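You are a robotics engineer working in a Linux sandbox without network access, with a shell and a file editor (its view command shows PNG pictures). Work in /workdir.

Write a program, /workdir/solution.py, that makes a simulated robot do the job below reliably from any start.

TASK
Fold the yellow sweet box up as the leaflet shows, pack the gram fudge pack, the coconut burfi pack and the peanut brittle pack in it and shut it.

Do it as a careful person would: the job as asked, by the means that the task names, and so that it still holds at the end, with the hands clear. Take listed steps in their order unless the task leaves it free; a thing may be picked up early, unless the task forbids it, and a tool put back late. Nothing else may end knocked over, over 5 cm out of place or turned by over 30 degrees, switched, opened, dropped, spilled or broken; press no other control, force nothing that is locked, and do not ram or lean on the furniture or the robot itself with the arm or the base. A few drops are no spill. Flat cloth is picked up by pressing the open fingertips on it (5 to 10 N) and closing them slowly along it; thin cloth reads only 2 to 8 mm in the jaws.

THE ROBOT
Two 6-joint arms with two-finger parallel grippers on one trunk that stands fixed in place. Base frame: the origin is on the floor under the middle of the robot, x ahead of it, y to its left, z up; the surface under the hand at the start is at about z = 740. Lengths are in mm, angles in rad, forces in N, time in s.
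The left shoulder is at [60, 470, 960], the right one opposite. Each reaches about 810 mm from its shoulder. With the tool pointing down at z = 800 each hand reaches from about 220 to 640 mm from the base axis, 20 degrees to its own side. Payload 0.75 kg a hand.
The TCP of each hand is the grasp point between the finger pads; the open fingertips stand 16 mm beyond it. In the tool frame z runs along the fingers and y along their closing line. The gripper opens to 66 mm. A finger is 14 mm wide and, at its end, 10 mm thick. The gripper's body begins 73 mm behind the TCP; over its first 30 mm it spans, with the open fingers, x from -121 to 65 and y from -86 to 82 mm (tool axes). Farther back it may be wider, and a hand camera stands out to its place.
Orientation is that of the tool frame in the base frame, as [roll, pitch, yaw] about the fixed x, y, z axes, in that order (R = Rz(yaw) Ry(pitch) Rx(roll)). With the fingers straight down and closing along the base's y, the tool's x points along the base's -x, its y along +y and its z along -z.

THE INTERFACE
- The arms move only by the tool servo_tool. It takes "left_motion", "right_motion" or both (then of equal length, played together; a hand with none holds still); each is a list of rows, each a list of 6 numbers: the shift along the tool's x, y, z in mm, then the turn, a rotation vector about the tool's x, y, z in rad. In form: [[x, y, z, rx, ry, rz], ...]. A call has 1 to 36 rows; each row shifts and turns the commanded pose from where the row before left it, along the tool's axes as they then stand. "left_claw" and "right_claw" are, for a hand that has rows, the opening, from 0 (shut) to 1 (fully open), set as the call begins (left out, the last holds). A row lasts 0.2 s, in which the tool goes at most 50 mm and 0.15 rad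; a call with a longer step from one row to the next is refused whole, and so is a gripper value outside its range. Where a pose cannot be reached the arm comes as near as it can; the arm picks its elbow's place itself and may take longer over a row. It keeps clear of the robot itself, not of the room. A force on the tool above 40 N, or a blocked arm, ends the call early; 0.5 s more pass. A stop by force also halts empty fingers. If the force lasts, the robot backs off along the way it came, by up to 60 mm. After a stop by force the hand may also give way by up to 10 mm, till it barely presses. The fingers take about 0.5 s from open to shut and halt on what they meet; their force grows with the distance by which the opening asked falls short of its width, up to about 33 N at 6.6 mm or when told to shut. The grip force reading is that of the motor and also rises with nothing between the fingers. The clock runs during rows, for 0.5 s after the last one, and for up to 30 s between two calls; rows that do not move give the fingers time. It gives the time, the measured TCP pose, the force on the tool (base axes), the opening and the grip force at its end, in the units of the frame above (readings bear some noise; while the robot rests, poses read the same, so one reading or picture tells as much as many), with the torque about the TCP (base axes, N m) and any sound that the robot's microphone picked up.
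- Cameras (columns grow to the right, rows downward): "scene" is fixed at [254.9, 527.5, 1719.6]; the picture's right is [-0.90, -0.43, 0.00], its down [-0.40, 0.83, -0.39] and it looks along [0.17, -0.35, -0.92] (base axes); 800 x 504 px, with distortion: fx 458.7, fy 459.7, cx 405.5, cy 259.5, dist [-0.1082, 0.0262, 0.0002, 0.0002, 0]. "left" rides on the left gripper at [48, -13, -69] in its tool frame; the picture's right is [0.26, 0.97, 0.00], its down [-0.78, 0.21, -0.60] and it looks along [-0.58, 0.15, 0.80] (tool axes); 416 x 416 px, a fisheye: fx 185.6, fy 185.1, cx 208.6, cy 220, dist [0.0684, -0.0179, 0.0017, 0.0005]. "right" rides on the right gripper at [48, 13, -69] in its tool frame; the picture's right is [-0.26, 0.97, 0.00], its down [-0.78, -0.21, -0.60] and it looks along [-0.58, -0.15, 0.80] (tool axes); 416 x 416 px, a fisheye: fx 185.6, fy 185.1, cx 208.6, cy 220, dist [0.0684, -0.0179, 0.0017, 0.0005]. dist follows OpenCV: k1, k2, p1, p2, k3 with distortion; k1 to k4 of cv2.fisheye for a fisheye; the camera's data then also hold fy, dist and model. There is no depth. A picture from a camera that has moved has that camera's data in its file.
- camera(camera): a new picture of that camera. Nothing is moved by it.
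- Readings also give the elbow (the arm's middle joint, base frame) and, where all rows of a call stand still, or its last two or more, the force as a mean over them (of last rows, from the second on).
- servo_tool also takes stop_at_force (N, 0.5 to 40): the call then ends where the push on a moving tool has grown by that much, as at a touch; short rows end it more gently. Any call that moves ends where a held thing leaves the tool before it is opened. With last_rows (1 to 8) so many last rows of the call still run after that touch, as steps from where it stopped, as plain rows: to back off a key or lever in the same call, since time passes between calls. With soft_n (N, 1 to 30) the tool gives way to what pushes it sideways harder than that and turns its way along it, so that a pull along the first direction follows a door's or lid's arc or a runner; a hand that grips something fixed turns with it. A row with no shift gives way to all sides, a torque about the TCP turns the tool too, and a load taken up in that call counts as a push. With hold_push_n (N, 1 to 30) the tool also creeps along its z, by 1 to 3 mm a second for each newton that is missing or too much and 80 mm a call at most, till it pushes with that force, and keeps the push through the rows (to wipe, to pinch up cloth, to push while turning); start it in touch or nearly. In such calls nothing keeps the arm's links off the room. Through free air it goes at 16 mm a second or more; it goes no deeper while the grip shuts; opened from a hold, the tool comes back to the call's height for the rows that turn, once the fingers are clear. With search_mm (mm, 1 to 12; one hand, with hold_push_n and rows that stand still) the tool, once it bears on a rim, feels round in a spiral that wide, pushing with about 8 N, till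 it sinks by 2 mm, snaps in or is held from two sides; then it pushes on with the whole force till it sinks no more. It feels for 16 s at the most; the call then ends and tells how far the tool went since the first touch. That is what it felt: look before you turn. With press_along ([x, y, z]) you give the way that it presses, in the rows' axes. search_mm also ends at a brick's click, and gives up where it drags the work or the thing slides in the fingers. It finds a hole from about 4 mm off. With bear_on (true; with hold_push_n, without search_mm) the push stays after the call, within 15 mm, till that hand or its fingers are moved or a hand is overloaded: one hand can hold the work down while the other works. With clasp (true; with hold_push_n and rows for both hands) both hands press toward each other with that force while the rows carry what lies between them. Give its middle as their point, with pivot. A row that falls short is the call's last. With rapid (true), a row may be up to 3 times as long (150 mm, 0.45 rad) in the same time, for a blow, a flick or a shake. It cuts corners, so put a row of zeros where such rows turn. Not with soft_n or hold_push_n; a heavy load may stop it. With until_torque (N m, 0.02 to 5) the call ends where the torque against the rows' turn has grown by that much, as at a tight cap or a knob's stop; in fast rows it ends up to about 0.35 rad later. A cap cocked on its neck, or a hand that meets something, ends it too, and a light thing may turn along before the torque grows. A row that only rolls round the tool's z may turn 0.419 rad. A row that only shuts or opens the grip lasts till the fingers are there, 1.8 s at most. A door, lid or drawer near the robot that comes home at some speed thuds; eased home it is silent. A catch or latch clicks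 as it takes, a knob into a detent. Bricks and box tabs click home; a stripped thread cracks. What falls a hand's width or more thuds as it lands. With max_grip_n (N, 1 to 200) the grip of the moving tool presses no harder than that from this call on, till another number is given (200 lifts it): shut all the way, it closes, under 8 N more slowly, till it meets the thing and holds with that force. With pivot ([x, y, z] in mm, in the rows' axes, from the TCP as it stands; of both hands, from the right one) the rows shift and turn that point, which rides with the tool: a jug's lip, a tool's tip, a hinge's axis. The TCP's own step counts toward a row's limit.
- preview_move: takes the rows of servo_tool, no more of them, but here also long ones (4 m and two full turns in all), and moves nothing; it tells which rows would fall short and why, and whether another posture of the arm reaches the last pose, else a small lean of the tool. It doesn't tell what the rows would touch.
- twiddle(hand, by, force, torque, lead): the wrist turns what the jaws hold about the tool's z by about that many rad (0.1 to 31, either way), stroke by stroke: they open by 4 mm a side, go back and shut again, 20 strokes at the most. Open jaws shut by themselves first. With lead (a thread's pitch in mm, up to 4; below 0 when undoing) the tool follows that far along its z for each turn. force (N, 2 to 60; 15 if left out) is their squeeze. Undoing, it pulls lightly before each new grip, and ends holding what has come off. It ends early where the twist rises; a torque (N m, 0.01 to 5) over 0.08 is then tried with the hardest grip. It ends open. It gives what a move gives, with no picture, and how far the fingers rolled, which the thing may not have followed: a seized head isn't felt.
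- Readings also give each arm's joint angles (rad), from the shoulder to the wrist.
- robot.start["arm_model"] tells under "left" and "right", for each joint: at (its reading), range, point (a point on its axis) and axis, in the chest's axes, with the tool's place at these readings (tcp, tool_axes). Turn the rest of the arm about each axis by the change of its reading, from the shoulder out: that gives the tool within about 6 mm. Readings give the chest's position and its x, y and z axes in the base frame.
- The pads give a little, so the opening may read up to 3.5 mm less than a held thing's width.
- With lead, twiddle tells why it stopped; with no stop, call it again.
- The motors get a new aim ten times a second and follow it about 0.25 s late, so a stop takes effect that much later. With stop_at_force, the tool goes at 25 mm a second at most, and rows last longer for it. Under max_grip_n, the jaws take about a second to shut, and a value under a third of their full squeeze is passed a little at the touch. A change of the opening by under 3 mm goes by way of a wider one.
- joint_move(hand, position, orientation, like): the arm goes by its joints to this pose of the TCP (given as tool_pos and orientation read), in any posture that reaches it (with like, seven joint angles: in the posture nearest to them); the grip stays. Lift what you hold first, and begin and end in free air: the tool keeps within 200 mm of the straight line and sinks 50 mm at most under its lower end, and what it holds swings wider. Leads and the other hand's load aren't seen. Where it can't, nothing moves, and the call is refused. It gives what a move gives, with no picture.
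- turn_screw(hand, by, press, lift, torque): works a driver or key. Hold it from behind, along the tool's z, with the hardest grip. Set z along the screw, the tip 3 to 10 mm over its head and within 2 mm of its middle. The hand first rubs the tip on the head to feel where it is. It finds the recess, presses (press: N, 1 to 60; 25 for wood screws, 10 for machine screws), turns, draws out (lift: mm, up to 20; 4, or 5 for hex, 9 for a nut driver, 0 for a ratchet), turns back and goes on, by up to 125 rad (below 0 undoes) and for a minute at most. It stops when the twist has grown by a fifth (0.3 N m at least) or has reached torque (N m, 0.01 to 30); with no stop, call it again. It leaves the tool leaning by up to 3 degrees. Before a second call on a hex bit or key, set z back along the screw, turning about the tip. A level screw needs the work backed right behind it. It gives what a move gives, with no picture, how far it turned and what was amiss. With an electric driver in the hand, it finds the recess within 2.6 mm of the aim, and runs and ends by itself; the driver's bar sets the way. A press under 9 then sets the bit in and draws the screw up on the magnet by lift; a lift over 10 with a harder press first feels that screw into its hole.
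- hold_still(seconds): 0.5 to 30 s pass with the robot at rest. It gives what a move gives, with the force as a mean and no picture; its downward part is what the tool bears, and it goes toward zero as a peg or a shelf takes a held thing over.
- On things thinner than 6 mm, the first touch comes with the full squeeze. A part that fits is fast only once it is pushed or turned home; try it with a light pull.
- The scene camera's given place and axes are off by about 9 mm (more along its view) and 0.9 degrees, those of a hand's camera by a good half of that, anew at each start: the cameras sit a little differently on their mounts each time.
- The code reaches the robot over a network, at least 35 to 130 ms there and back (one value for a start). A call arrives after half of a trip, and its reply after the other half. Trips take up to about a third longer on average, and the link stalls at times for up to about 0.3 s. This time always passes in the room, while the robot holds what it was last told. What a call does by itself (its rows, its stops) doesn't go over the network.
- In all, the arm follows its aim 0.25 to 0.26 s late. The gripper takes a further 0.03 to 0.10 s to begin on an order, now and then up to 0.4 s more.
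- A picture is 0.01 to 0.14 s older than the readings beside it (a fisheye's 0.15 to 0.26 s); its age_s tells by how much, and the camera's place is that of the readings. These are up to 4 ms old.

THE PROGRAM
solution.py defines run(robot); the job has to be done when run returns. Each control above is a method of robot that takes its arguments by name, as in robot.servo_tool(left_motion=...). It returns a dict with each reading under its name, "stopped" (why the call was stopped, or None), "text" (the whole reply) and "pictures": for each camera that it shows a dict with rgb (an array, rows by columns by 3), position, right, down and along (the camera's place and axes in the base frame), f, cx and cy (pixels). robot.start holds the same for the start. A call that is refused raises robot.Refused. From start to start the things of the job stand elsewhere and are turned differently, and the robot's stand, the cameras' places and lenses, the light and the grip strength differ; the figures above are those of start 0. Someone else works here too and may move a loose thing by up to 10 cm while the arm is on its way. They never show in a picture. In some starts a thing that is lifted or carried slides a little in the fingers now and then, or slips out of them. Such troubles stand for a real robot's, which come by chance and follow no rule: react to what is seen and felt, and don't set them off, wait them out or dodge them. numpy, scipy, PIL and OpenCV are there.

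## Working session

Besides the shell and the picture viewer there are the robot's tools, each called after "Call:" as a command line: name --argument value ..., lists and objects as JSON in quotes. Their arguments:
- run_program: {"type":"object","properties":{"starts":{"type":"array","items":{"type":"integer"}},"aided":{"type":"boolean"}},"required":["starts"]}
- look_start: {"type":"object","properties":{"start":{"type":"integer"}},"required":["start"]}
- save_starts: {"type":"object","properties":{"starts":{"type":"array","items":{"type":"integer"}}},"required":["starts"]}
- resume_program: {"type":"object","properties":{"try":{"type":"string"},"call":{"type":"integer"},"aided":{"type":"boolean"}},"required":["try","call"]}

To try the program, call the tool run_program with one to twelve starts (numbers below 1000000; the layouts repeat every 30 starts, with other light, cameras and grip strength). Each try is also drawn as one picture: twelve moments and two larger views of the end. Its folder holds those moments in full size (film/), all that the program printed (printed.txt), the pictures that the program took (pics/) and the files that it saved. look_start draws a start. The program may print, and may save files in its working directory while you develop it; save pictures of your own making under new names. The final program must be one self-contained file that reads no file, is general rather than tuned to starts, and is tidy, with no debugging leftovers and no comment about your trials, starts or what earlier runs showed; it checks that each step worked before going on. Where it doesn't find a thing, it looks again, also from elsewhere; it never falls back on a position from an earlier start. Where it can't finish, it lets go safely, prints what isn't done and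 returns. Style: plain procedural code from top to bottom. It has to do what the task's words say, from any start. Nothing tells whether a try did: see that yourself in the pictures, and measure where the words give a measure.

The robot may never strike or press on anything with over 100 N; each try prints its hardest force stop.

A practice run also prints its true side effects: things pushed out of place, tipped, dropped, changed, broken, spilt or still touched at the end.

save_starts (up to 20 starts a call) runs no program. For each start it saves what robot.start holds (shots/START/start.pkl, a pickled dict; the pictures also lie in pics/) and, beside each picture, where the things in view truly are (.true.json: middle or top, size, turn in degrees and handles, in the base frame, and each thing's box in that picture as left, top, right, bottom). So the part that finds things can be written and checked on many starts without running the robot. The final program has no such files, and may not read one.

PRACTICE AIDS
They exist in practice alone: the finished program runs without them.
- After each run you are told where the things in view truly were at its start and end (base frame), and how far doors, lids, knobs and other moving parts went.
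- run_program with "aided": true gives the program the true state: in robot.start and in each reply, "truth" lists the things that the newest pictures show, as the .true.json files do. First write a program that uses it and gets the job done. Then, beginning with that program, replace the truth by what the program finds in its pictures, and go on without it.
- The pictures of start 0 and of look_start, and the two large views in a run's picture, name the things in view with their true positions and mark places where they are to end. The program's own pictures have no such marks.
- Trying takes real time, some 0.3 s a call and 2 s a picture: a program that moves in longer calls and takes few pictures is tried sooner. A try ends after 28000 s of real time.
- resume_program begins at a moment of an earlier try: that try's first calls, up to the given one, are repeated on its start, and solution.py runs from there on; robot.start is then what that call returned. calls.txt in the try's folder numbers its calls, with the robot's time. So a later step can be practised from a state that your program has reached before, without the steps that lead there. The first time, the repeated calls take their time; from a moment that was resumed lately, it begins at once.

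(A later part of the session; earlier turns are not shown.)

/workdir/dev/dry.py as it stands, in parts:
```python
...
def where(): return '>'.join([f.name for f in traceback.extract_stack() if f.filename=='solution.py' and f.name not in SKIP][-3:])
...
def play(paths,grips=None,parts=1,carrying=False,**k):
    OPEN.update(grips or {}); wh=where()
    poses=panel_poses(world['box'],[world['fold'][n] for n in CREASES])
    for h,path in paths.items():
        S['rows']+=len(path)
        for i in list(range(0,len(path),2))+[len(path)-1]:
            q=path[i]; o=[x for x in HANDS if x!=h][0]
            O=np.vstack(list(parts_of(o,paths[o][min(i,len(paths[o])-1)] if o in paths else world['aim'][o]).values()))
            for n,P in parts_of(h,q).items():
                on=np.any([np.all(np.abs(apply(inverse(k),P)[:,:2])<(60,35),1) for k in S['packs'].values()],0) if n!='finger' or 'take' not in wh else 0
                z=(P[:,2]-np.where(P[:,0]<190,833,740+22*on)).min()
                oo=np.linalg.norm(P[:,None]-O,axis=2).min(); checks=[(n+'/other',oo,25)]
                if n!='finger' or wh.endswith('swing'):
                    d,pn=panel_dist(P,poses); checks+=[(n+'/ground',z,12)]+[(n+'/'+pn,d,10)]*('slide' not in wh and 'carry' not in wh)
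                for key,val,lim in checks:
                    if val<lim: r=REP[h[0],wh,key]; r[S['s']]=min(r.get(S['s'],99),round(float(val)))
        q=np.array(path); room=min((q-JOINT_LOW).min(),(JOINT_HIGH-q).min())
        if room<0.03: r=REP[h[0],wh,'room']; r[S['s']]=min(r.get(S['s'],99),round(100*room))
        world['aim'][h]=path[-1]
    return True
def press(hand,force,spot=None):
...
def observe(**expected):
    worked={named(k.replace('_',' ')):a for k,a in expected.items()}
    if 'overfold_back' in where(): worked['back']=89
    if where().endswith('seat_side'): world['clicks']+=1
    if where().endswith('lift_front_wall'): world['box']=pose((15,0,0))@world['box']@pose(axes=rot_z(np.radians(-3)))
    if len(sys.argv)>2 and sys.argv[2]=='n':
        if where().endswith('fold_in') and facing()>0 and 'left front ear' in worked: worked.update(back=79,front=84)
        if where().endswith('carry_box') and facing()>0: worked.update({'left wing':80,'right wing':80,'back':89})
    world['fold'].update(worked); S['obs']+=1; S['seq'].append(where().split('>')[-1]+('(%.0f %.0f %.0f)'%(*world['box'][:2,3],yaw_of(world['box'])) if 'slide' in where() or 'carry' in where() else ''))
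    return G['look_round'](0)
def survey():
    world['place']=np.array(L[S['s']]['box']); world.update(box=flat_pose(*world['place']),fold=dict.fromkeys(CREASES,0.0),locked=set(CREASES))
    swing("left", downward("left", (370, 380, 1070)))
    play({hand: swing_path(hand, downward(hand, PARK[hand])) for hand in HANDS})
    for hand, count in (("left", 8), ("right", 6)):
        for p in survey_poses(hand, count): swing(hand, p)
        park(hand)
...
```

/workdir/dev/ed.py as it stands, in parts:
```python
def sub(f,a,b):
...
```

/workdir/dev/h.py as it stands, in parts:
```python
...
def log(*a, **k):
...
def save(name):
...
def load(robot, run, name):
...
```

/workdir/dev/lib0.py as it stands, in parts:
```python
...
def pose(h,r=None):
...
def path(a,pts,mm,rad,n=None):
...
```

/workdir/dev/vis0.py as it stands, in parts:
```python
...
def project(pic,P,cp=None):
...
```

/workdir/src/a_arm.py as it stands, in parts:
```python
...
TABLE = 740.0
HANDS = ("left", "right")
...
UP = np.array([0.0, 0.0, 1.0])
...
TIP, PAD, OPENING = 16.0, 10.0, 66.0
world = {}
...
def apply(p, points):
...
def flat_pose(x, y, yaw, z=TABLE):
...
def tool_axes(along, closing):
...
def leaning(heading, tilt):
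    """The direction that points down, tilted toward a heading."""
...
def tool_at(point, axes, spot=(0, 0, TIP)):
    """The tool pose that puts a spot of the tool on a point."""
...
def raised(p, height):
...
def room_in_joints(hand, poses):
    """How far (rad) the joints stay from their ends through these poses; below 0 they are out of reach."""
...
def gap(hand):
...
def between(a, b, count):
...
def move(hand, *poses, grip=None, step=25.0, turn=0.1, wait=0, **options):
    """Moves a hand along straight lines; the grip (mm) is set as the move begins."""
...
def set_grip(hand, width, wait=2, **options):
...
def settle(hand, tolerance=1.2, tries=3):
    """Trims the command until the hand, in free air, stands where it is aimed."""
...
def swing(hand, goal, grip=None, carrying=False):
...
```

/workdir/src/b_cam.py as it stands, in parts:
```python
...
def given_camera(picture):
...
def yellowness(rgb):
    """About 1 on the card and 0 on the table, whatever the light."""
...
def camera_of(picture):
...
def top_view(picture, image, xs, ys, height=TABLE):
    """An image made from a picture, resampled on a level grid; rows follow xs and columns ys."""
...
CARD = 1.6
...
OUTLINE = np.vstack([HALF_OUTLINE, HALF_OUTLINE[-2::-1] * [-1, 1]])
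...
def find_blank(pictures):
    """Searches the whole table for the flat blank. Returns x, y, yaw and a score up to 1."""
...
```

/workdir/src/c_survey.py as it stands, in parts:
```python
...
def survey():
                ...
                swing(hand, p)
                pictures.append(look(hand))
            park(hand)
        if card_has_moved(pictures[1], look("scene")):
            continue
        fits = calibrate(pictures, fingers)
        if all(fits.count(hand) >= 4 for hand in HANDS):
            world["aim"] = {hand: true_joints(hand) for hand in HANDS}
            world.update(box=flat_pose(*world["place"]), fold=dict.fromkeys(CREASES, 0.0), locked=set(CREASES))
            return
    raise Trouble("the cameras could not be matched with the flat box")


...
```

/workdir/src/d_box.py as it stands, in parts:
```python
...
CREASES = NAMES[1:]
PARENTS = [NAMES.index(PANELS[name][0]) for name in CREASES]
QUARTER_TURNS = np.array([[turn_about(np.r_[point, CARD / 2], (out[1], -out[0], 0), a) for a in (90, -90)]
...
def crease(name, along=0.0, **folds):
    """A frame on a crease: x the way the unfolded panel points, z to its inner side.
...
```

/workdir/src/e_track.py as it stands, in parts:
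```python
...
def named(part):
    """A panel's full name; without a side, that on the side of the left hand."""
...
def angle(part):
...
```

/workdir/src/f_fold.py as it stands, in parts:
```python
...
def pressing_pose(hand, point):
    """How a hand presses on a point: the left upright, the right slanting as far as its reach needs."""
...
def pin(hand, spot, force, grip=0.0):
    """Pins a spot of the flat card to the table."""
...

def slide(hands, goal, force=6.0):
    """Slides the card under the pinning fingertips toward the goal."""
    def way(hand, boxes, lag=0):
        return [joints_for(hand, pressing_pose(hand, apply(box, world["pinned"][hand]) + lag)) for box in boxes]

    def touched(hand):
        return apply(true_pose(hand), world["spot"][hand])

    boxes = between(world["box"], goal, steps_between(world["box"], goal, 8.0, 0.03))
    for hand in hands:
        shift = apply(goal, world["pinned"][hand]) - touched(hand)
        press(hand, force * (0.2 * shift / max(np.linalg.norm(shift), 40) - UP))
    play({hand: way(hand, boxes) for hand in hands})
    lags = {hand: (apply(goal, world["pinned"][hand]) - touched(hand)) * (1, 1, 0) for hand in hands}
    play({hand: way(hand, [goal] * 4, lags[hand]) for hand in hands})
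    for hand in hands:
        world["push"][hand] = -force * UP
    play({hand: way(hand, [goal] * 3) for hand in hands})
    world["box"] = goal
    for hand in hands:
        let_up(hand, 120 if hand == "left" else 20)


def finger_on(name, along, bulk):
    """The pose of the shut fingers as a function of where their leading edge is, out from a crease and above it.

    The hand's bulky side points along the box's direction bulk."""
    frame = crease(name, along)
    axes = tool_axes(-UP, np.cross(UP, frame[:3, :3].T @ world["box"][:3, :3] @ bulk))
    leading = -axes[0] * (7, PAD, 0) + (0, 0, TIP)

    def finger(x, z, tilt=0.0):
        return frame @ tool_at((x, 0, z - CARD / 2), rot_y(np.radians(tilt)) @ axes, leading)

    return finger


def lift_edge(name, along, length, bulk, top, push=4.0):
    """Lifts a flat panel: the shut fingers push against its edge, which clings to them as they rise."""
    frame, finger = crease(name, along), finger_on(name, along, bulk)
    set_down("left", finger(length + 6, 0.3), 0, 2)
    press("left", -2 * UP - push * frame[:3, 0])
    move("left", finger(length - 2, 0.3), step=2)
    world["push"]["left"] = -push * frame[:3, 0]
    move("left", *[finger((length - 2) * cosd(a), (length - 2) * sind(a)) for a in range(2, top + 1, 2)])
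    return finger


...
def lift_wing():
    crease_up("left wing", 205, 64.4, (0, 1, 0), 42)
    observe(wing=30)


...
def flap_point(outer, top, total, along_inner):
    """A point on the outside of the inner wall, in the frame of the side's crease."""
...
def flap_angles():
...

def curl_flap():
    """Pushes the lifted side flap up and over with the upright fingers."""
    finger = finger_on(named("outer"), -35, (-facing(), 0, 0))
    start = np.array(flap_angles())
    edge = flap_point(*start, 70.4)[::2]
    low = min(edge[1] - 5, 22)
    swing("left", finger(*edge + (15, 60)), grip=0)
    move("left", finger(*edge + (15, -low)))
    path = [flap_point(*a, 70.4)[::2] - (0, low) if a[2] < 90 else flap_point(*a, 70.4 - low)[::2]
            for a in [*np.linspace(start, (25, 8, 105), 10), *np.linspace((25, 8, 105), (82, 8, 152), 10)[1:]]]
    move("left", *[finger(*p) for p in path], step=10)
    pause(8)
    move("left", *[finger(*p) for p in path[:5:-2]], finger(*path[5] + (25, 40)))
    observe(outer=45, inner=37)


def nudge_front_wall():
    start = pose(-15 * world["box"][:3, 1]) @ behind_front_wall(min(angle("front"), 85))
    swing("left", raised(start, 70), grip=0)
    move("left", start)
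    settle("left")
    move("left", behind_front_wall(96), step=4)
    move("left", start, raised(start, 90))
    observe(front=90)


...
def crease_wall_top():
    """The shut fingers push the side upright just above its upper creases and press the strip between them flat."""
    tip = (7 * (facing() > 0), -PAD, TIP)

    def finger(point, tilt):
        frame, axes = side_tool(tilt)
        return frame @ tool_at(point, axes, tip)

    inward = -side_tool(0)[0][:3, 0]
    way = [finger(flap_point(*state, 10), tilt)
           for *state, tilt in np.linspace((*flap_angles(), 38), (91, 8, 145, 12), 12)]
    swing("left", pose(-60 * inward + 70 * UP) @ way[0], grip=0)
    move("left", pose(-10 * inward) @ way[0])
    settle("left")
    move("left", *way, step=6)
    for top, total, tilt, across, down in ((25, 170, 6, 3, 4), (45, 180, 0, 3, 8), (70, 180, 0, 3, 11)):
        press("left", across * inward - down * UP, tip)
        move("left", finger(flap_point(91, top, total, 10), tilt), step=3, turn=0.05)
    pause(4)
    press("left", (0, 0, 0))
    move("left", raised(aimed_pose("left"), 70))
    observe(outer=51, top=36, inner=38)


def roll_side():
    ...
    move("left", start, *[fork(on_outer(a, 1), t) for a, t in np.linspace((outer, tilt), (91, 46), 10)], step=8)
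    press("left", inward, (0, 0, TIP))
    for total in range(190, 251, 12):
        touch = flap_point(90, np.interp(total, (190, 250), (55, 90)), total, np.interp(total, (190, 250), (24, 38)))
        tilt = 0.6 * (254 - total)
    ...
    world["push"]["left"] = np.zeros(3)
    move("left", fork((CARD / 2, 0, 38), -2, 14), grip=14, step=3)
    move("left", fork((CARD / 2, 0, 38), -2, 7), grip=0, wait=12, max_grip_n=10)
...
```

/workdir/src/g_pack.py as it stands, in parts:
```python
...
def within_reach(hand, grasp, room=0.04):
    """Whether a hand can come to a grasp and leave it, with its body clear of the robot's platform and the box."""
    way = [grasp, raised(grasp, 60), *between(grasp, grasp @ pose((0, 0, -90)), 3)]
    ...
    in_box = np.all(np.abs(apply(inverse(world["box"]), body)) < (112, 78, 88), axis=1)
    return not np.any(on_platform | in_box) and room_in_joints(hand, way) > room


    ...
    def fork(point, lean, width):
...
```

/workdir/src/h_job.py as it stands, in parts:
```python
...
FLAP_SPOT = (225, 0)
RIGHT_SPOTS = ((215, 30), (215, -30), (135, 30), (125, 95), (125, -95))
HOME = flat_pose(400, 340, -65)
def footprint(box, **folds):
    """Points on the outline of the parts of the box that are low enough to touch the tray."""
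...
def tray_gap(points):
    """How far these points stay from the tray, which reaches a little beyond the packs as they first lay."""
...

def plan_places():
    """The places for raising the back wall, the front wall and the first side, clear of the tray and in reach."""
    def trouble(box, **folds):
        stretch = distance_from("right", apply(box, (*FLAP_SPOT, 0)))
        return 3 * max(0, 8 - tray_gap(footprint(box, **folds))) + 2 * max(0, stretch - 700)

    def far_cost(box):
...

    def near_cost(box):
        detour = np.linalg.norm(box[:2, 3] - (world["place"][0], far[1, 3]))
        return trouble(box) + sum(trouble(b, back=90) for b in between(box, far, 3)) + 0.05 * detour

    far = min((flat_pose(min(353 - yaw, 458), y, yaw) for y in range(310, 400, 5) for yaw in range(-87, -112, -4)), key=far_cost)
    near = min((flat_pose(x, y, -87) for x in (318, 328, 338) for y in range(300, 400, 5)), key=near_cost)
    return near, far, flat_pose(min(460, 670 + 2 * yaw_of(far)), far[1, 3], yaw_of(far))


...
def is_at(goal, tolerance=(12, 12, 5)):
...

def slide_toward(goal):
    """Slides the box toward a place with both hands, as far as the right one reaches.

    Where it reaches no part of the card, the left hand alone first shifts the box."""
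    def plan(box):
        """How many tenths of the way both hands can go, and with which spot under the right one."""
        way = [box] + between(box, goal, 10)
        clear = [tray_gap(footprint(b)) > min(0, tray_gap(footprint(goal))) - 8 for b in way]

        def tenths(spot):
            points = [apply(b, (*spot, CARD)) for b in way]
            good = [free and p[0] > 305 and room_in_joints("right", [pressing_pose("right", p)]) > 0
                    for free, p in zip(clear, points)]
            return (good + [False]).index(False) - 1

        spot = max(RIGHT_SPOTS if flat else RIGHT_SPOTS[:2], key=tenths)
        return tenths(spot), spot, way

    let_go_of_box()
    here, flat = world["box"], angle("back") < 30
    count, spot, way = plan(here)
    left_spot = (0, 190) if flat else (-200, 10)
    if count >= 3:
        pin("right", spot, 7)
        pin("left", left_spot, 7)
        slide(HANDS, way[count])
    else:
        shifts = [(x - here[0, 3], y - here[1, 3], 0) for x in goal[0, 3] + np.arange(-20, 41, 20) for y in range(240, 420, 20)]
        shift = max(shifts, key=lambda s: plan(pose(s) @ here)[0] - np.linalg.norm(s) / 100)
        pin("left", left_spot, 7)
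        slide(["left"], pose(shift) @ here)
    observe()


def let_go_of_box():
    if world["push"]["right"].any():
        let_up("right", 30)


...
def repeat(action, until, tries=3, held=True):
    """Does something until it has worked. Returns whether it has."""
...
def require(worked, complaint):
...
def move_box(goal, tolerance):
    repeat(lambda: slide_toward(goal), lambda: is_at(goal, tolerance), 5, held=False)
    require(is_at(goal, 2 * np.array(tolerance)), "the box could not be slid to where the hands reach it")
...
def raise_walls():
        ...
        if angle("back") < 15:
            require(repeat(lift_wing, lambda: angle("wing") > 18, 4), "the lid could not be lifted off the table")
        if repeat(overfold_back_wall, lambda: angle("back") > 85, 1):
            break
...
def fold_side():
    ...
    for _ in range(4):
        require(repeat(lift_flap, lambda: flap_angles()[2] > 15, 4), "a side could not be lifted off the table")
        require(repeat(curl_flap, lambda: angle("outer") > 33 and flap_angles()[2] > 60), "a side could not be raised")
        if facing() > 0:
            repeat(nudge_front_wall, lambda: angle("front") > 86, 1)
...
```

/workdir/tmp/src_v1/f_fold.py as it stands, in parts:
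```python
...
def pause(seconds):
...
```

View /workdir/tmp/v.png

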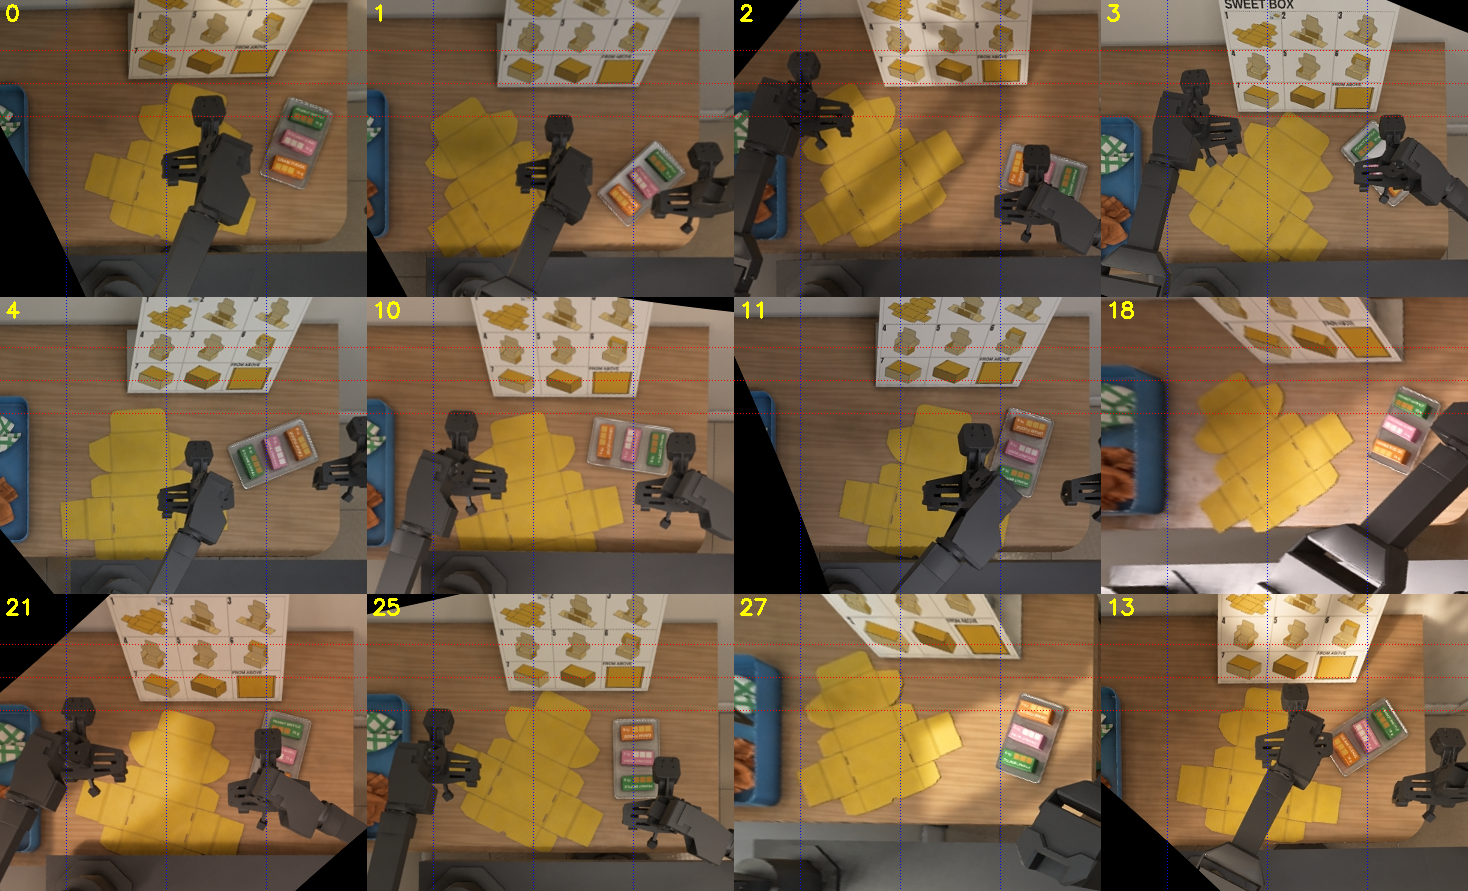

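```bash
cd /workdir; cat > dev/leaf.py <<'E'
import sys; exec(open('/workdir/dev/off.py').read())
def foot(p):
    xs=np.arange(560,840,2.0)
    blue=np.log(top_view(p,p['smooth'],xs,np.arange(20,380,4.0))[...,2]+10)
    step=np.median(blue[4:]-blue[:-4],axis=1)
    first=np.argmax(step>0.5*step.max())
    k=first+step[first:first+6].argmax()
    return xs[k+2],step.max(),step[k]
out={}
for s in range(30):
    st=pickle.load(open('/workdir/shots/%d/start.pkl'%s,'rb')); p=dict(st['pictures']['scene'],name='scene')
    world['mount']['scene']=given_camera(p); p['smooth']=cv2.GaussianBlur(p['rgb'].astype(np.float32),(0,0),0.7)
    L=pickle.load(open('/workdir/tmp/layouts.pkl','rb'))[s]
    x,y,yaw,sc=find_blank([dict(p,bright=p['smooth'].max(-1),yellow=yellowness(p['smooth']))])
    f=foot(p); out[s]=f[0]-(x-L['box'][0])
    print(s,'%.0f %.2f %.2f'%f,'corr %.0f'%out[s],'blank max x %.0f'%apply(flat_pose(*L['box']),np.c_[OUTLINE,0*OUTLINE[:,0]])[:,0].max(),'packs max x %.0f'%max(v[0] for v in L['packs'].values()),end=' | ' if s%2==0 else '\n')
pickle.dump(out,open('/workdir/tmp/feet.pkl','wb'))
E
python3 dev/leaf.py; python3 -c "
from PIL import Image
a=Image.open('/workdir/shots/3/pics/000_scene.png').crop((150,0,500,220)).resize((1050,660)); a.save('/workdir/tmp/v.png')"
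```

```text
0 716 0.74 0.74 corr 691 blank max x 673 packs max x 559 | 1 690 0.75 0.75 corr 688 blank max x 655 packs max x 447
2 692 0.78 0.78 corr 690 blank max x 698 packs max x 434 | 3 616 0.88 0.88 corr 631 blank max x 634 packs max x 527
4 664 0.78 0.78 corr 684 blank max x 640 packs max x 529 | 5 634 0.81 0.81 corr 632 blank max x 623 packs max x 520
6 740 0.82 0.82 corr 738 blank max x 712 packs max x 631 | 7 778 0.63 0.63 corr 784 blank max x 741 packs max x 511
8 742 0.82 0.82 corr 735 blank max x 694 packs max x 483 | 9 710 0.74 0.74 corr 681 blank max x 674 packs max x 468
10 652 0.78 0.78 corr 640 blank max x 591 packs max x 501 | 11 682 0.87 0.87 corr 689 blank max x 634 packs max x 560
12 670 0.88 0.88 corr 678 blank max x 656 packs max x 470 | 13 684 0.96 0.96 corr 682 blank max x 673 packs max x 556
14 810 0.74 0.74 corr 792 blank max x 749 packs max x 587 | 15 662 0.79 0.79 corr 682 blank max x 632 packs max x 476
16 776 0.72 0.72 corr 782 blank max x 739 packs max x 582 | 17 620 0.80 0.80 corr 631 blank max x 586 packs max x 484
18 754 0.48 0.48 corr 788 blank max x 763 packs max x 643 | 19 726 0.76 0.76 corr 739 blank max x 684 packs max x 609
20 682 0.74 0.74 corr 681 blank max x 672 packs max x 353 | 21 630 0.88 0.88 corr 638 blank max x 610 packs max x 549
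22 746 0.71 0.71 corr 733 blank max x 697 packs max x 530 | 23 714 0.78 0.78 corr 734 blank max x 702 packs max x 619
24 588 0.12 0.07 corr 585 blank max x 668 packs max x 450 | 25 660 0.80 0.80 corr 677 blank max x 686 packs max x 553
26 738 0.75 0.75 corr 736 blank max x 673 packs max x 589 | 27 758 0.69 0.69 corr 734 blank max x 753 packs max x 571
28 714 0.81 0.81 corr 696 blank max x 666 packs max x 558 | 29 782 0.81 0.81 corr 783 blank max x 728 packs max x 587
```

View /workdir/tmp/v.png

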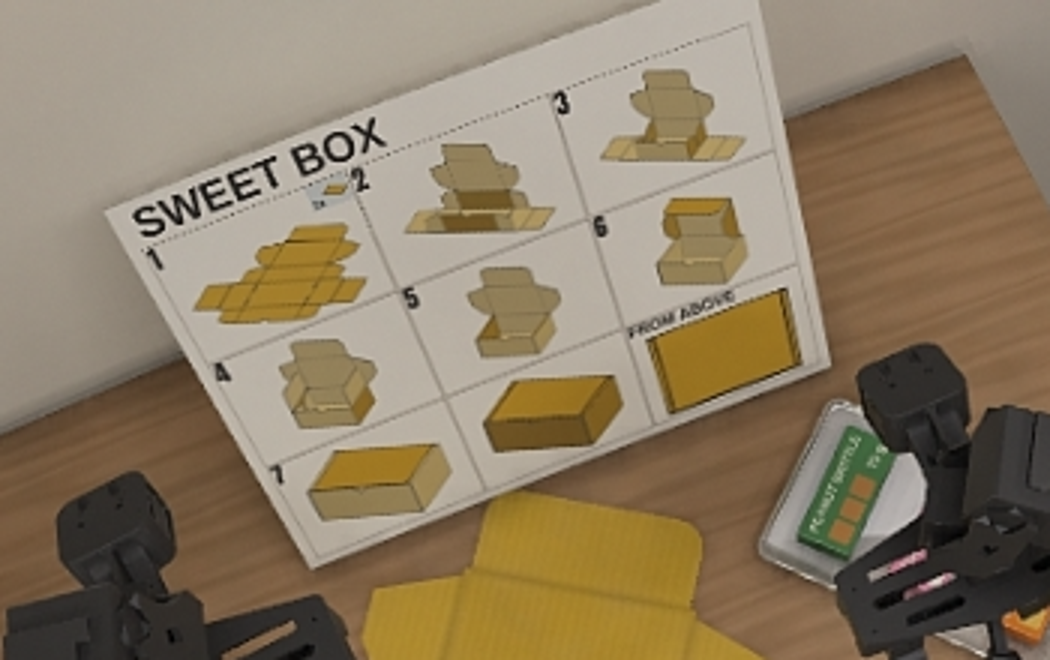

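```bash
cd /workdir; cat > dev/leaf2.py <<'E'
import sys; exec(open('/workdir/dev/off.py').read())
def foot(p,h=TABLE):
    xs=np.arange(560,840,1.0)
    blue=np.log(top_view(p,p['smooth'],xs,np.arange(20,380,4.0),h)[...,2]+10)
    step=np.median(blue[8:]-blue[:-8],axis=1)
    first=np.argmax(step>0.5*step.max())
    k=first+step[first:first+12].argmax()
    return xs[k+4],step[k]
for s in (0,3,10,21):
    w=pickle.load(open('/workdir/runs/060_start%d/ck_01.pkl'%s,'rb'))[0]; world.update(w)
    c=pickle.load(open('/workdir/runs/060_start%d/cal.pkl'%s,'rb')); txt=''
    for p in c['pics']:
        p['smooth']=cv2.GaussianBlur(p['rgb'].astype(np.float32),(0,0),0.7)
        f=foot(p)
        if f[1]>0.4: txt+=' %s%.0f(z%.0f)'%(p['name'][0],f[0],camera_of(p)[2,3]-740)
    print(s,txt)
    if s==3:
        p=[p for p in c['pics'] if p['name']=='scene'][0]; cam=camera_of(p)
        px=np.array([[312,570],[830,368],[105,210]])/3+[150,0]
        def res(x):
            f,y0,y1,t,L=x
            return (project(p,cam,[[f,y0,740],[f,y1,740],[f+L*np.sin(t),y0,740+L*np.cos(t)]])-px).ravel()
        r=least_squares(res,[640,400,0,0.4,300]); print(r.x,np.degrees(r.x[3]),r.fun)
E
python3 dev/leaf2.py
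```

```text
0  l685(z397) s685(z960) l687(z220) l689(z213) l687(z267) l688(z216) r685(z243) r686(z205) r686(z197)
3  l627(z394) s628(z1016) l629(z264) l629(z212) r630(z250) r631(z170) r630(z215) r630(z263)
[626.48 382.81 -36.72   0.54 300.42] 31.04541587548519 [ 0.3   0.72 -0.29 -0.75 -0.    0.  ]
10  l635(z399) s635(z1003) l639(z216) l635(z238) l634(z268) l636(z245) l638(z248) r635(z251) r635(z218)
21  l634(z396) s636(z1018) l634(z267) l636(z215) r635(z163) r635(z198) r634(z239) r635(z208)
```

```bash
cd /workdir; ./tr 060_start10 129 140 190; ./tr 060_start10 167 180 190 | cut -c1-170;  ./tr 060_start21 183 188 190
```

```text
129 l swing 20 tip [-172.4 14.2 147.7] miss [3.1 -0.3 -0.7] F [4.5 -8.4 0.7] g 45.5 | box [312, 354, 741] yaw -85 tilt 0
130 l lead_back_wall 9 tip [-131.5 194. 69.7] miss [0.1 5.7 13.2] F [-2.7 7.3 0.4] g 45.5 lw=27 | box [312, 354, 741] yaw -85 tilt 0
131 l settle 1 tip [-129.3 185.2 50.7] miss [2.3 -2.5 -6.1] F [-0.5 3.3 3.1] g 45.5 lw=27 | box [312, 354, 741] yaw -85 tilt 0
132 l settle 1 tip [-130.1 184.1 51.8] miss [1.4 -3.6 -5.] F [-0.2 1.3 -6.4] g 45.5 lw=27 | box [312, 354, 741] yaw -85 tilt 0
133 l settle 1 tip [-131.2 187.3 56.8] miss [0.4 -0.5 0.] F [1.5 -2.3 -5.4] g 45.5 lw=27 | box [312, 354, 741] yaw -85 tilt 0
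134 l lead_back_wall 7 tip [-104. 175.9 24.2] miss [-1.7 4.8 4.3] F [-4.4 6.5 5.] g 45.5 | box [312, 354, 741] yaw -85 tilt 0
135 l set_grip 3 tip [-101.4 174.7 21.9] miss [0.8 3.7 2.] F [-1.4 -1.4 2.2] g 0.1 lw=12 | box [312, 354, 741] yaw -85 tilt 0
136 l set_grip 3 tip [-97.6 173.9 22.4] miss [4.4 2.9 2.4] F [-0.9 4.5 7.8] g 44.3 | box [312, 354, 741] yaw -85 tilt 0
137 l lead_back_wall 11 tip [-174.6 17.6 149.8] miss [1. 2.9 1.6] F [-4.1 9.3 -4.6] g 45.7 | box [312, 354, 741] yaw -85 tilt 0
167 l swing 20 tip [-172.3 13.9 148.4] miss [3. -0.5 -0.2] F [4.4 -8.1 0.6] g 45.8 | box [315, 353, 741] yaw -86 tilt 0
168 l lead_back_wall 9 tip [-132.4 194.5 69.7] miss [0.1 5.9 13.4] F [-2.8 7.9 -0.3] g 45.8 lw=38 | box [315, 353, 741] yaw -86 tilt 0
169 l settle 1 tip [-130.6 187.3 52.8] miss [1.8 -0.9 -3.8] F [-0.6 2.3 3.2] g 45.8 lw=38 | box [315, 353, 741] yaw -86 tilt 0
170 l settle 1 tip [-131.7 187. 52.3] miss [0.7 -1.1 -4.3] F [1. -2.5 -4.1] g 45.8 lw=38 | box [315, 353, 741] yaw -86 tilt 0
171 l settle 1 tip [-132. 187.2 55.] miss [0.4 -0.9 -1.6] F [0.2 1.8 -6.3] g 45.8 lw=38 | box [315, 353, 741] yaw -86 tilt 0
172 l lead_back_wall 7 tip [-103.7 171.5 22.2] miss [-1.1 0.4 2.] F [-5.3 7.1 7.9] g 45.4 lw=38 | box [315, 353, 741] yaw -86 tilt 0
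173 l set_grip 3 tip [-103.2 171.1 21.1] miss [-0.6 0.1 0.8] F [-2.9 2.8 4.9] g 1.8 lw=51 | box [315, 353, 741] yaw -86 tilt 0
174 l lead_back_wall 11 tip [-106.9 128.9 89.6] miss [-1.4 0.9 0.4] F [-5.5 11.9 -5.] g 1.8 b=36 lid=9 lw=38 | box [312, 353, 744] yaw -85 tilt 2
175 l lead_back_wall 12 tip [-112.7 65.2 112.6] miss [-2.4 3.5 1.3] F [-6.9 6. 4.3] g 1.8 b=82 lw=15 | box [311, 354, 741] yaw -85 tilt 0
176 l lead_back_wall 13 tip [-109.5 -0.1 91.8] miss [-1.2 -1.6 5.6] F [-10.1 3.1 5.4] g 1.8 lid=-24 lw=-29 | box [312, 353, 741] yaw -85 tilt 0
177 l lead_back_wall 4 tip [-107.6 -7.1 84.7] miss [-1.7 1.6 13.4] F [-11.6 1.1 23.2] g 1.8 lid=-27 lbe=-8 lw=-38 rbe=-8 | box [312, 353, 741] yaw -85 tilt 0
179 l lead_back_wall 2 tip [-106.4 -11.9 77.6] miss [-1.3 1. 13.1] F [-10.8 1.1 23.6] g 1.9 lid=-32 lbe=-27 lw=-40 rbe=-27 | box [312, 353, 741] yaw -85 tilt 0
183 l set_grip 3 tip [-103.2 174.3 22.4] miss [-1.3 3.2 2.7] F [-3.2 -1.8 9.9] g 1.5 lw=51 | box [323, 322, 741] yaw -90 tilt 0
184 l lead_back_wall 12 tip [-107.8 131.7 88.5] miss [-2.2 3.5 -0.8] F [-5.2 11.7 -6.] g 1.4 b=34 lid=11 lw=38 | box [319, 323, 744] yaw -89 tilt 2
185 l lead_back_wall 12 tip [-114.2 68.4 113.5] miss [-4. 6.5 2.1] F [-4.3 4.4 7.4] g 1.4 b=78 lw=16 | box [318, 323, 741] yaw -89 tilt 0
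186 l lead_back_wall 13 tip [-110.6 1.9 92.3] miss [-2.4 0.3 6.] F [-9.3 1.1 7.8] g 1.4 lid=-24 lw=-28 | box [321, 323, 741] yaw -90 tilt 0
187 l lead_back_wall 4 tip [-108.6 -5. 85.9] miss [-2.8 3.6 14.5] F [-11.1 0.2 24.3] g 1.4 lid=-27 lbe=-10 lw=-37 rbe=-10 | box [321, 323, 741] yaw -90 tilt 0
```

```bash
cd /workdir; cat dev/ed.py; cat > tmp/p1.py <<'E'
import sys; sys.path.insert(0,'dev')
from ed import sub
import re
# ---- leaflet
sub('src/c_survey.py','''def survey():''','''def leaflet_foot(pictures):
    """The x at which the white leaflet stands on the table, behind the blank."""
    xs, feet = np.arange(560, 840, 1.0), []
    for picture in pictures:
        blue = np.log(top_view(picture, picture["smooth"], xs, np.arange(20, 380, 4.0))[..., 2] + 10)
        step = np.median(blue[8:] - blue[:-8], axis=1)
        first = np.argmax(step > 0.5 * step.max())
        if step.max() > 0.35:
            feet.append(xs[first + step[first:first + 12].argmax() + 4])
    return np.median(feet) if feet else np.inf


def leaflet_gap(points):
    """How far these points stay in front of the leaflet, which leans back."""
    return np.min(world["leaflet"] + 0.55 * (points[:, 2] - TABLE) - points[:, 0])


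def survey():''')
sub('src/c_survey.py','''            world.update(box=flat_pose(*world["place"]), fold=dict.fromkeys(CREASES, 0.0), locked=set(CREASES))
''','''            world.update(box=flat_pose(*world["place"]), fold=dict(FLAT), locked=set(CREASES),
                         leaflet=leaflet_foot(pictures))
''')
sub('src/d_box.py','''PARENTS = [''','''FLAT = dict.fromkeys(CREASES, 0.0)
PARENTS = [''')
sub('src/g_pack.py','''with its body clear of the robot's platform and the box."""''','''its body clear of platform, box and leaflet."""''')
sub('src/g_pack.py','''not np.any(on_platform | in_box) and''','''not np.any(on_platform | in_box) and leaflet_gap(body) > 10 and''')
# ---- lifts
sub('src/f_fold.py','''    frame = crease(name, along)
    axes = tool_axes(-UP''','''    frame = crease(name, along, **FLAT)
    axes = tool_axes(-UP''')
sub('src/f_fold.py','''frame, finger = crease(name, along), finger_on''','''frame, finger = crease(name, along, **FLAT), finger_on''')
sub('src/f_fold.py','''finger(length - 2, 0.3), step=2)''','''finger(length - 2, -0.7), step=2)''')
sub('src/f_fold.py','''(0, 1, 0), 42)
    observe(wing=30)''','''(0, 1, 0), 52)
    observe(wing=36)''')
sub('src/h_job.py','''            require(repeat(lift_wing, lambda: angle("wing") > 18, 4), "the lid could not be lifted off the table")
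''','''            repeat(lift_wing, lambda: angle("wing") > 30, 4)
            require(angle("wing") > 20, "the lid could not be lifted off the table")
''')
# ---- shovel
s=open('src/f_fold.py').read()
a=s.index('def curl_flap():'); b=s.index('def nudge_front_wall')
s=s[:a]+'''def raise_flap():
    """The slanting fingers reach under the lifted inner wall, close to its crease, and lead the outer wall up."""
    frame, axes = crease(named("outer"), -35), tool_axes(leaning(180, 50), leaning(270, 90))

    def finger(point):
        return frame @ tool_at(point, axes, (-7, 0, TIP))

    def under(outer):
        return finger(flap_point(outer, 0, outer + 45, 20))

    now = max(0, angle("outer") - 8)
    start = pose(70 * frame[:3, 0]) @ under(now)
    swing("left", raised(start, 90), grip=0)
    move("left", raised(start, 8))
    settle("left")
    move("left", start, *map(under, np.linspace(now, 85, 18)), step=9)
    pause(8)
    way_back = [under(a) for a in (75, 65, 55, 45, 35)]
    move("left", *way_back, way_back[-1] @ pose((0, 0, -80)))
    observe(outer=47, inner=angle("inner") + 3)


'''+s[b:]
# ---- roll
a=s.index('''    move("left", fork((CARD / 2, 0, 38), -2, 14)'''); b=s.index('''    press("left", (0, 0, 0))
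    set_grip("left", 36''')
s=s[:a]+'''    move("left", fork((CARD / 2, 0, 40), 0, 14), grip=14, step=3)
    move("left", fork((CARD / 2, 0, 41), 0, 7), grip=0, wait=6, max_grip_n=28)
    set_grip("left", 0, wait=5, max_grip_n=10)
    clicks = world["clicks"]
    for force, height in ((10, 39), (15, 37), (19, 35), (21, 31), (21, 26)) if gap("left") < 11 else ():
        if press("left", -force * UP) and world["clicks"] == clicks:
            move("left", fork((CARD / 2, 0, height), -1, 7), step=2)
        if world["clicks"] > clicks or not world["push"]["left"].any():
            break
'''+s[b:]
open('src/f_fold.py','w').write(s)
sub('src/h_job.py','''        require(repeat(lift_flap, lambda: flap_angles()[2] > 15, 4), "a side could not be lifted off the table")
        require(repeat(curl_flap, lambda: angle("outer") > 33 and flap_angles()[2] > 60), "a side could not be raised")
''','''        require(repeat(lift_flap, lambda: flap_point(*flap_angles(), 70.4)[2] > 21, 5), "a side could not be lifted")
        require(repeat(raise_flap, lambda: angle("outer") > 33 and flap_angles()[2] > 60), "a side could not be raised")
''')
# ---- planner
sub('src/h_job.py','RIGHT_SPOTS = ((215, 30), (215, -30), (135, 30), (125, 95), (125, -95))','RIGHT_SPOTS = ((220, 40), (215, -30), (140, 45), (125, 105), (125, -95))')
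sub('src/h_job.py','''def plan_places():''','''def room_round(box, **folds):
    """How far the box stays from the tray and the leaflet, under whose edge the flat card may slip a little."""
    points = footprint(box, **folds)
    return min(tray_gap(points), leaflet_gap(points) + 10)


def plan_places():''')
sub('src/h_job.py','''8 - tray_gap(footprint(box, **folds))''','''8 - room_round(box, **folds)''')
sub('src/h_job.py','''for x in (318, 328, 338)''','''for x in (312, 320, 328, 338)''')
sub('src/h_job.py','''        detour = np.linalg.norm(box[:2, 3] - (world["place"][0], far[1, 3]))''','''        detour = np.linalg.norm(box[:2, 3] - (max(328, world["place"][0]), far[1, 3]))''')
s=open('src/h_job.py').read()
a=s.index('def slide_toward'); b=s.index('def let_go_of_box')
s=s[:a]+'''def slide_toward(goal):
    """Slides the box toward a place with both hands, as far as the right one reaches.

    Where that is not far, the left hand alone first shifts the box."""
    def plan(box, margin=0):
        """How many tenths of the way both hands can go, and with which spot under the right one."""
        way = [box] + between(box, goal, 10)
        clear = [room_round(b) > least_room for b in way]

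        def tenths(spot):
            points = [apply(b, (*spot, CARD)) for b in way]
            good = [free and p[0] > 303 + spare and room_in_joints("right", [pressing_pose("right", p)]) > spare / 600
                    for free, p, spare in zip(clear, points, np.linspace(margin, 0, 11))]
            return (good + [False]).index(False) - 1

        spot = max(RIGHT_SPOTS if flat else RIGHT_SPOTS[:2], key=tenths)
        return tenths(spot), spot, way

    let_go_of_box()
    here, flat = world["box"], angle("back") < 30
    least_room = min(0, room_round(goal), room_round(here)) - 6
    count, spot, way = plan(here)
    left_spot = (0, 190) if flat else (-200, 10)
    if count < 7:
        shifts = [pose((x - here[0, 3], y - here[1, 3], 0)) @ here
                  for x in goal[0, 3] + np.arange(-20, 81, 20) for y in range(240, 420, 20)]
        shifted = max(shifts, key=lambda b: plan(b, 12)[0] - np.linalg.norm((b - here)[:2, 3]) / 100)
        if count < 2 or plan(shifted, 12)[0] > count + 2:
            pin("left", left_spot, 8)
            slide(["left"], shifted)
            return observe()
    pin("right", spot, 8)
    pin("left", left_spot, 8)
    slide(HANDS, way[count])
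    return observe()


'''+s[b:]
open('src/h_job.py','w').write(s)
sub('src/f_fold.py','def slide(hands, goal, force=6.0):','def slide(hands, goal, force=8.0):')
sub('src/h_job.py','is_at(goal, tolerance), 5, held=False)','is_at(goal, tolerance), 7, held=False)')
# ---- dry run
sub('dev/dry.py','''locked=set(CREASES))''','''locked=set(CREASES),leaflet=FEET[S['s']])''')
sub('dev/dry.py','''SKIP=(''','''FEET={s:round((f-635)/50)*50+(630 if s==3 else 635) for s,f in pickle.load(open('/workdir/tmp/feet.pkl','rb')).items()}; FEET[24]=685
SKIP=(''')
sub('dev/dry.py','''checks=[(n+'/other',oo,25)]''','''checks=[(n+'/other',oo,25),(n+'/leaflet',leaflet_gap(np.vstack([P[P[:,1]<480],[0,0,740]])),15),(n+'/bluetray',np.min(np.where(P[:,1]>690,P[:,2]-790,99)),15)]''')
sub('dev/dry.py',"""'slide' in where() or""","""'slide' in where() or""")
E
python3 tmp/p1.py; python3 dev/tops.py 24,18,27,2 ; cat tmp/d0.txt | cut -c1-150; time python3 dev/dry.py 0,3 | cut -c1-220
```

```text
def sub(f,a,b):
    f='/workdir/'+f; s=open(f).read(); assert s.count(a)==1,(f,a,s.count(a)); open(f,'w').write(s.replace(a,b))
l fold_side>fold_in d405/left
l fold_side>fold_in rail/left
l fold_side>fold_in fish/left
l fold_side>fold_in rail/left
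l fold_side>fold_in d405/lid
l fold_side>crease_wall_top d405/tuck
l fold_side>roll_side rail/left
l fold_side>roll_side d405/left
l fold_side>roll_side>set_grip rail/left
l fold_side>roll_side>set_grip d405/left
l fold_side>seat_side>set_down d405/tuck
l fold_side>seat_side>let_up d405/tuck
l fold_side>fold_in d405/right
l fold_side>fold_in rail/right
l fold_side>fold_in rail/right
l fold_side>roll_side fish/right
l fold_side>roll_side rail/right
l fold_side>roll_side d405/right
l fold_side>roll_side>set_grip rail/right
l fold_side>roll_side>set_grip d405/right
l pack_box>put_in rail/front
l pack_box>put_in>set_grip rail/front
l shut_box>bend_tuck rail/front
l shut_box>shut_lid fish/tuck
l shut_box>shut_lid rail/tuck
l shut_box>shut_lid d405/tuck
l shut_box>shut_lid d405/right
l shut_box>shut_lid>let_up rail/tuck
0 ok rows 4132 obs 33 s(338 315 -87) s(440 315 -87) c(360 210 65) c(400 340 -65) b(320 40) b(320 40) b(320 60)
3 ok rows 4281 obs 35 s(327 342 -117) s(315 328 -93) s(312 325 -87) s(440 325 -87) c(360 210 65) c(400 340 -65) b(320 40) b(320 40) b(320 60)
r move_box>slide_toward>slide fish/ground min 1 n 1 [0]
r hold_box>pin>set_down fish/ground min 11 n 1 [0]
l fold_side>fold_in d405/left wing min 4 n 2 [0, 3]
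l fold_side>fold_in rail/left front ear min 5 n 2 [0, 3]
l fold_side>fold_in fish/left front ear min 7 n 2 [0, 3]
l fold_side>fold_in rail/left wing min 9 n 2 [0, 3]
l fold_side>fold_in d405/lid min 4 n 2 [0, 3]
l fold_side>raise_flap fish/bluetray min -35 n 2 [3]
l fold_side>crease_wall_top d405/tuck min 6 n 2 [0, 3]
l fold_side>seat_side>set_down d405/tuck min 6 n 2 [0, 3]
l fold_side>seat_side>let_up d405/tuck min 6 n 2 [0, 3]
l fold_side>fold_in d405/right wing min 2 n 2 [0, 3]
l fold_side>fold_in rail/right front ear min 5 n 2 [0, 3]
l fold_side>fold_in rail/right wing min 6 n 2 [0, 3]
l fold_side>roll_side fish/right inner min 3 n 2 [0, 3]
l fold_side>roll_side rail/right inner min 9 n 2 [0, 3]
l fold_side>roll_side>set_grip fish/right inner min 6 n 2 [0, 3]
l pack_box>put_in rail/front min 5 n 2 [0, 3]
l pack_box>put_in>set_grip rail/front min 5 n 2 [0, 3]
l shut_box>bend_tuck rail/front min 6 n 2 [0, 3]
l shut_box>shut_lid fish/tuck min 6 n 2 [0, 3]
l shut_box>shut_lid rail/tuck min 0 n 2 [0, 3]
l shut_box>shut_lid d405/tuck min 4 n 2 [0, 3]
l shut_box>shut_lid d405/right wing min 10 n 2 [0, 3]
l shut_box>shut_lid>let_up rail/tuck min 0 n 2 [0, 3]
r move_box>slide_toward>slide room min 0 n 1 [3]
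r slide_toward>pin>set_down room min 2 n 1 [3]
real	0m40.432s
user	0m40.420s
sys	0m0.191s
```

```bash
cd /workdir; cat > dev/blue.py <<'E'
import sys; exec(open('/workdir/dev/off.py').read())
ys=np.arange(560,860,1.0); xs=np.arange(330,520,4.0)
for s in (0,3,10,21):
    w=pickle.load(open('/workdir/runs/060_start%d/ck_01.pkl'%s,'rb'))[0]; world.update(w)
    pics=pickle.load(open('/workdir/runs/060_start%d/cal.pkl'%s,'rb'))['pics']
    for k in (2,3,4): pics+=pickle.load(open('/workdir/runs/060_start%d/obs_%02d.pkl'%(s,k),'rb'))['pics']
    txt=''
    for p in pics:
        rgb=p['rgb'].astype(np.float32); b=np.float32((rgb[...,2]>1.5*rgb[...,0]+8))
        v=top_view(p,b,xs,ys); m=np.median(v,0)>0.5
        if m.sum()>15:
            c=camera_of(p); k=np.argmax(m); e=k+np.argmin(m[k:])
            txt+=' %s %.0f..%.0f(y%.0f z%.0f)'%(p['name'][0],ys[k],ys[e],c[1,3],c[2,3]-740)
    print(s,txt)
E
python3 dev/blue.py; python3 - <<'E'
from PIL import Image
import pickle
o=pickle.load(open('/workdir/runs/060_start10/obs_14.pkl','rb'))
a=Image.open('/workdir/runs/060_start10/film/10_%s.png'%[f for f in __import__('os').listdir('/workdir/runs/060_start10/film') if f.startswith('10_')][0][3:-4])
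b=Image.open('/workdir/shots/18/pics/000_scene.png')
im=Image.new('RGB',(1440,504)); im.paste(a,(0,0)); im.paste(b,(640,0)); im.save('/workdir/tmp/v.png')
E
```

```text
0  l 735..800(y379 z397) l 752..752(y143 z175) l 740..841(y241 z243) l 744..744(y223 z201) r 785..785(y-117 z205) r 781..781(y-114 z197) r 775..775(y21 z183) r 752..855(y106 z266) l 737..808(y356 z288) l 733..803(y537 z272) l 736..802(y359 z290) l 734..803(y532 z272) l 736..807(y357 z288) l 734..802(y529 z271)
3  l 685..752(y381 z394) s 682..745(y206 z1016) l 683..712(y479 z232) l 685..723(y517 z206) l 693..808(y270 z202) r 699..811(y87 z250) r 713..713(y-48 z170) r 713..713(y-69 z215) r 710..846(y-25 z241) r 715..715(y-28 z194) r 693..790(y161 z263) l 689..755(y322 z284) l 687..756(y346 z284) l 685..751(y483 z268) l 689..757(y321 z284)
10  l 733..790(y379 z399) s 729..786(y185 z1003) l 740..831(y259 z248) r 751..751(y90 z251) r 777..777(y-18 z157) r 784..784(y-85 z218) r 771..771(y-41 z218) r 751..751(y111 z259) l 732..791(y402 z294) l 730..789(y584 z278) l 733..793(y394 z293) l 730..790(y579 z277) l 734..794(y390 z294) l 730..790(y575 z277)
21  l 688..728(y383 z396) l 689..710(y449 z241) l 718..748(y377 z215) l 766..816(y190 z181) r 764..764(y-102 z198) r 738..858(y-56 z239) r 742..742(y-25 z208) r 709..805(y130 z253) l 691..740(y357 z290) l 686..710(y512 z273) l 691..739(y352 z291) l 687..712(y504 z274) l 691..735(y370 z289)
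```

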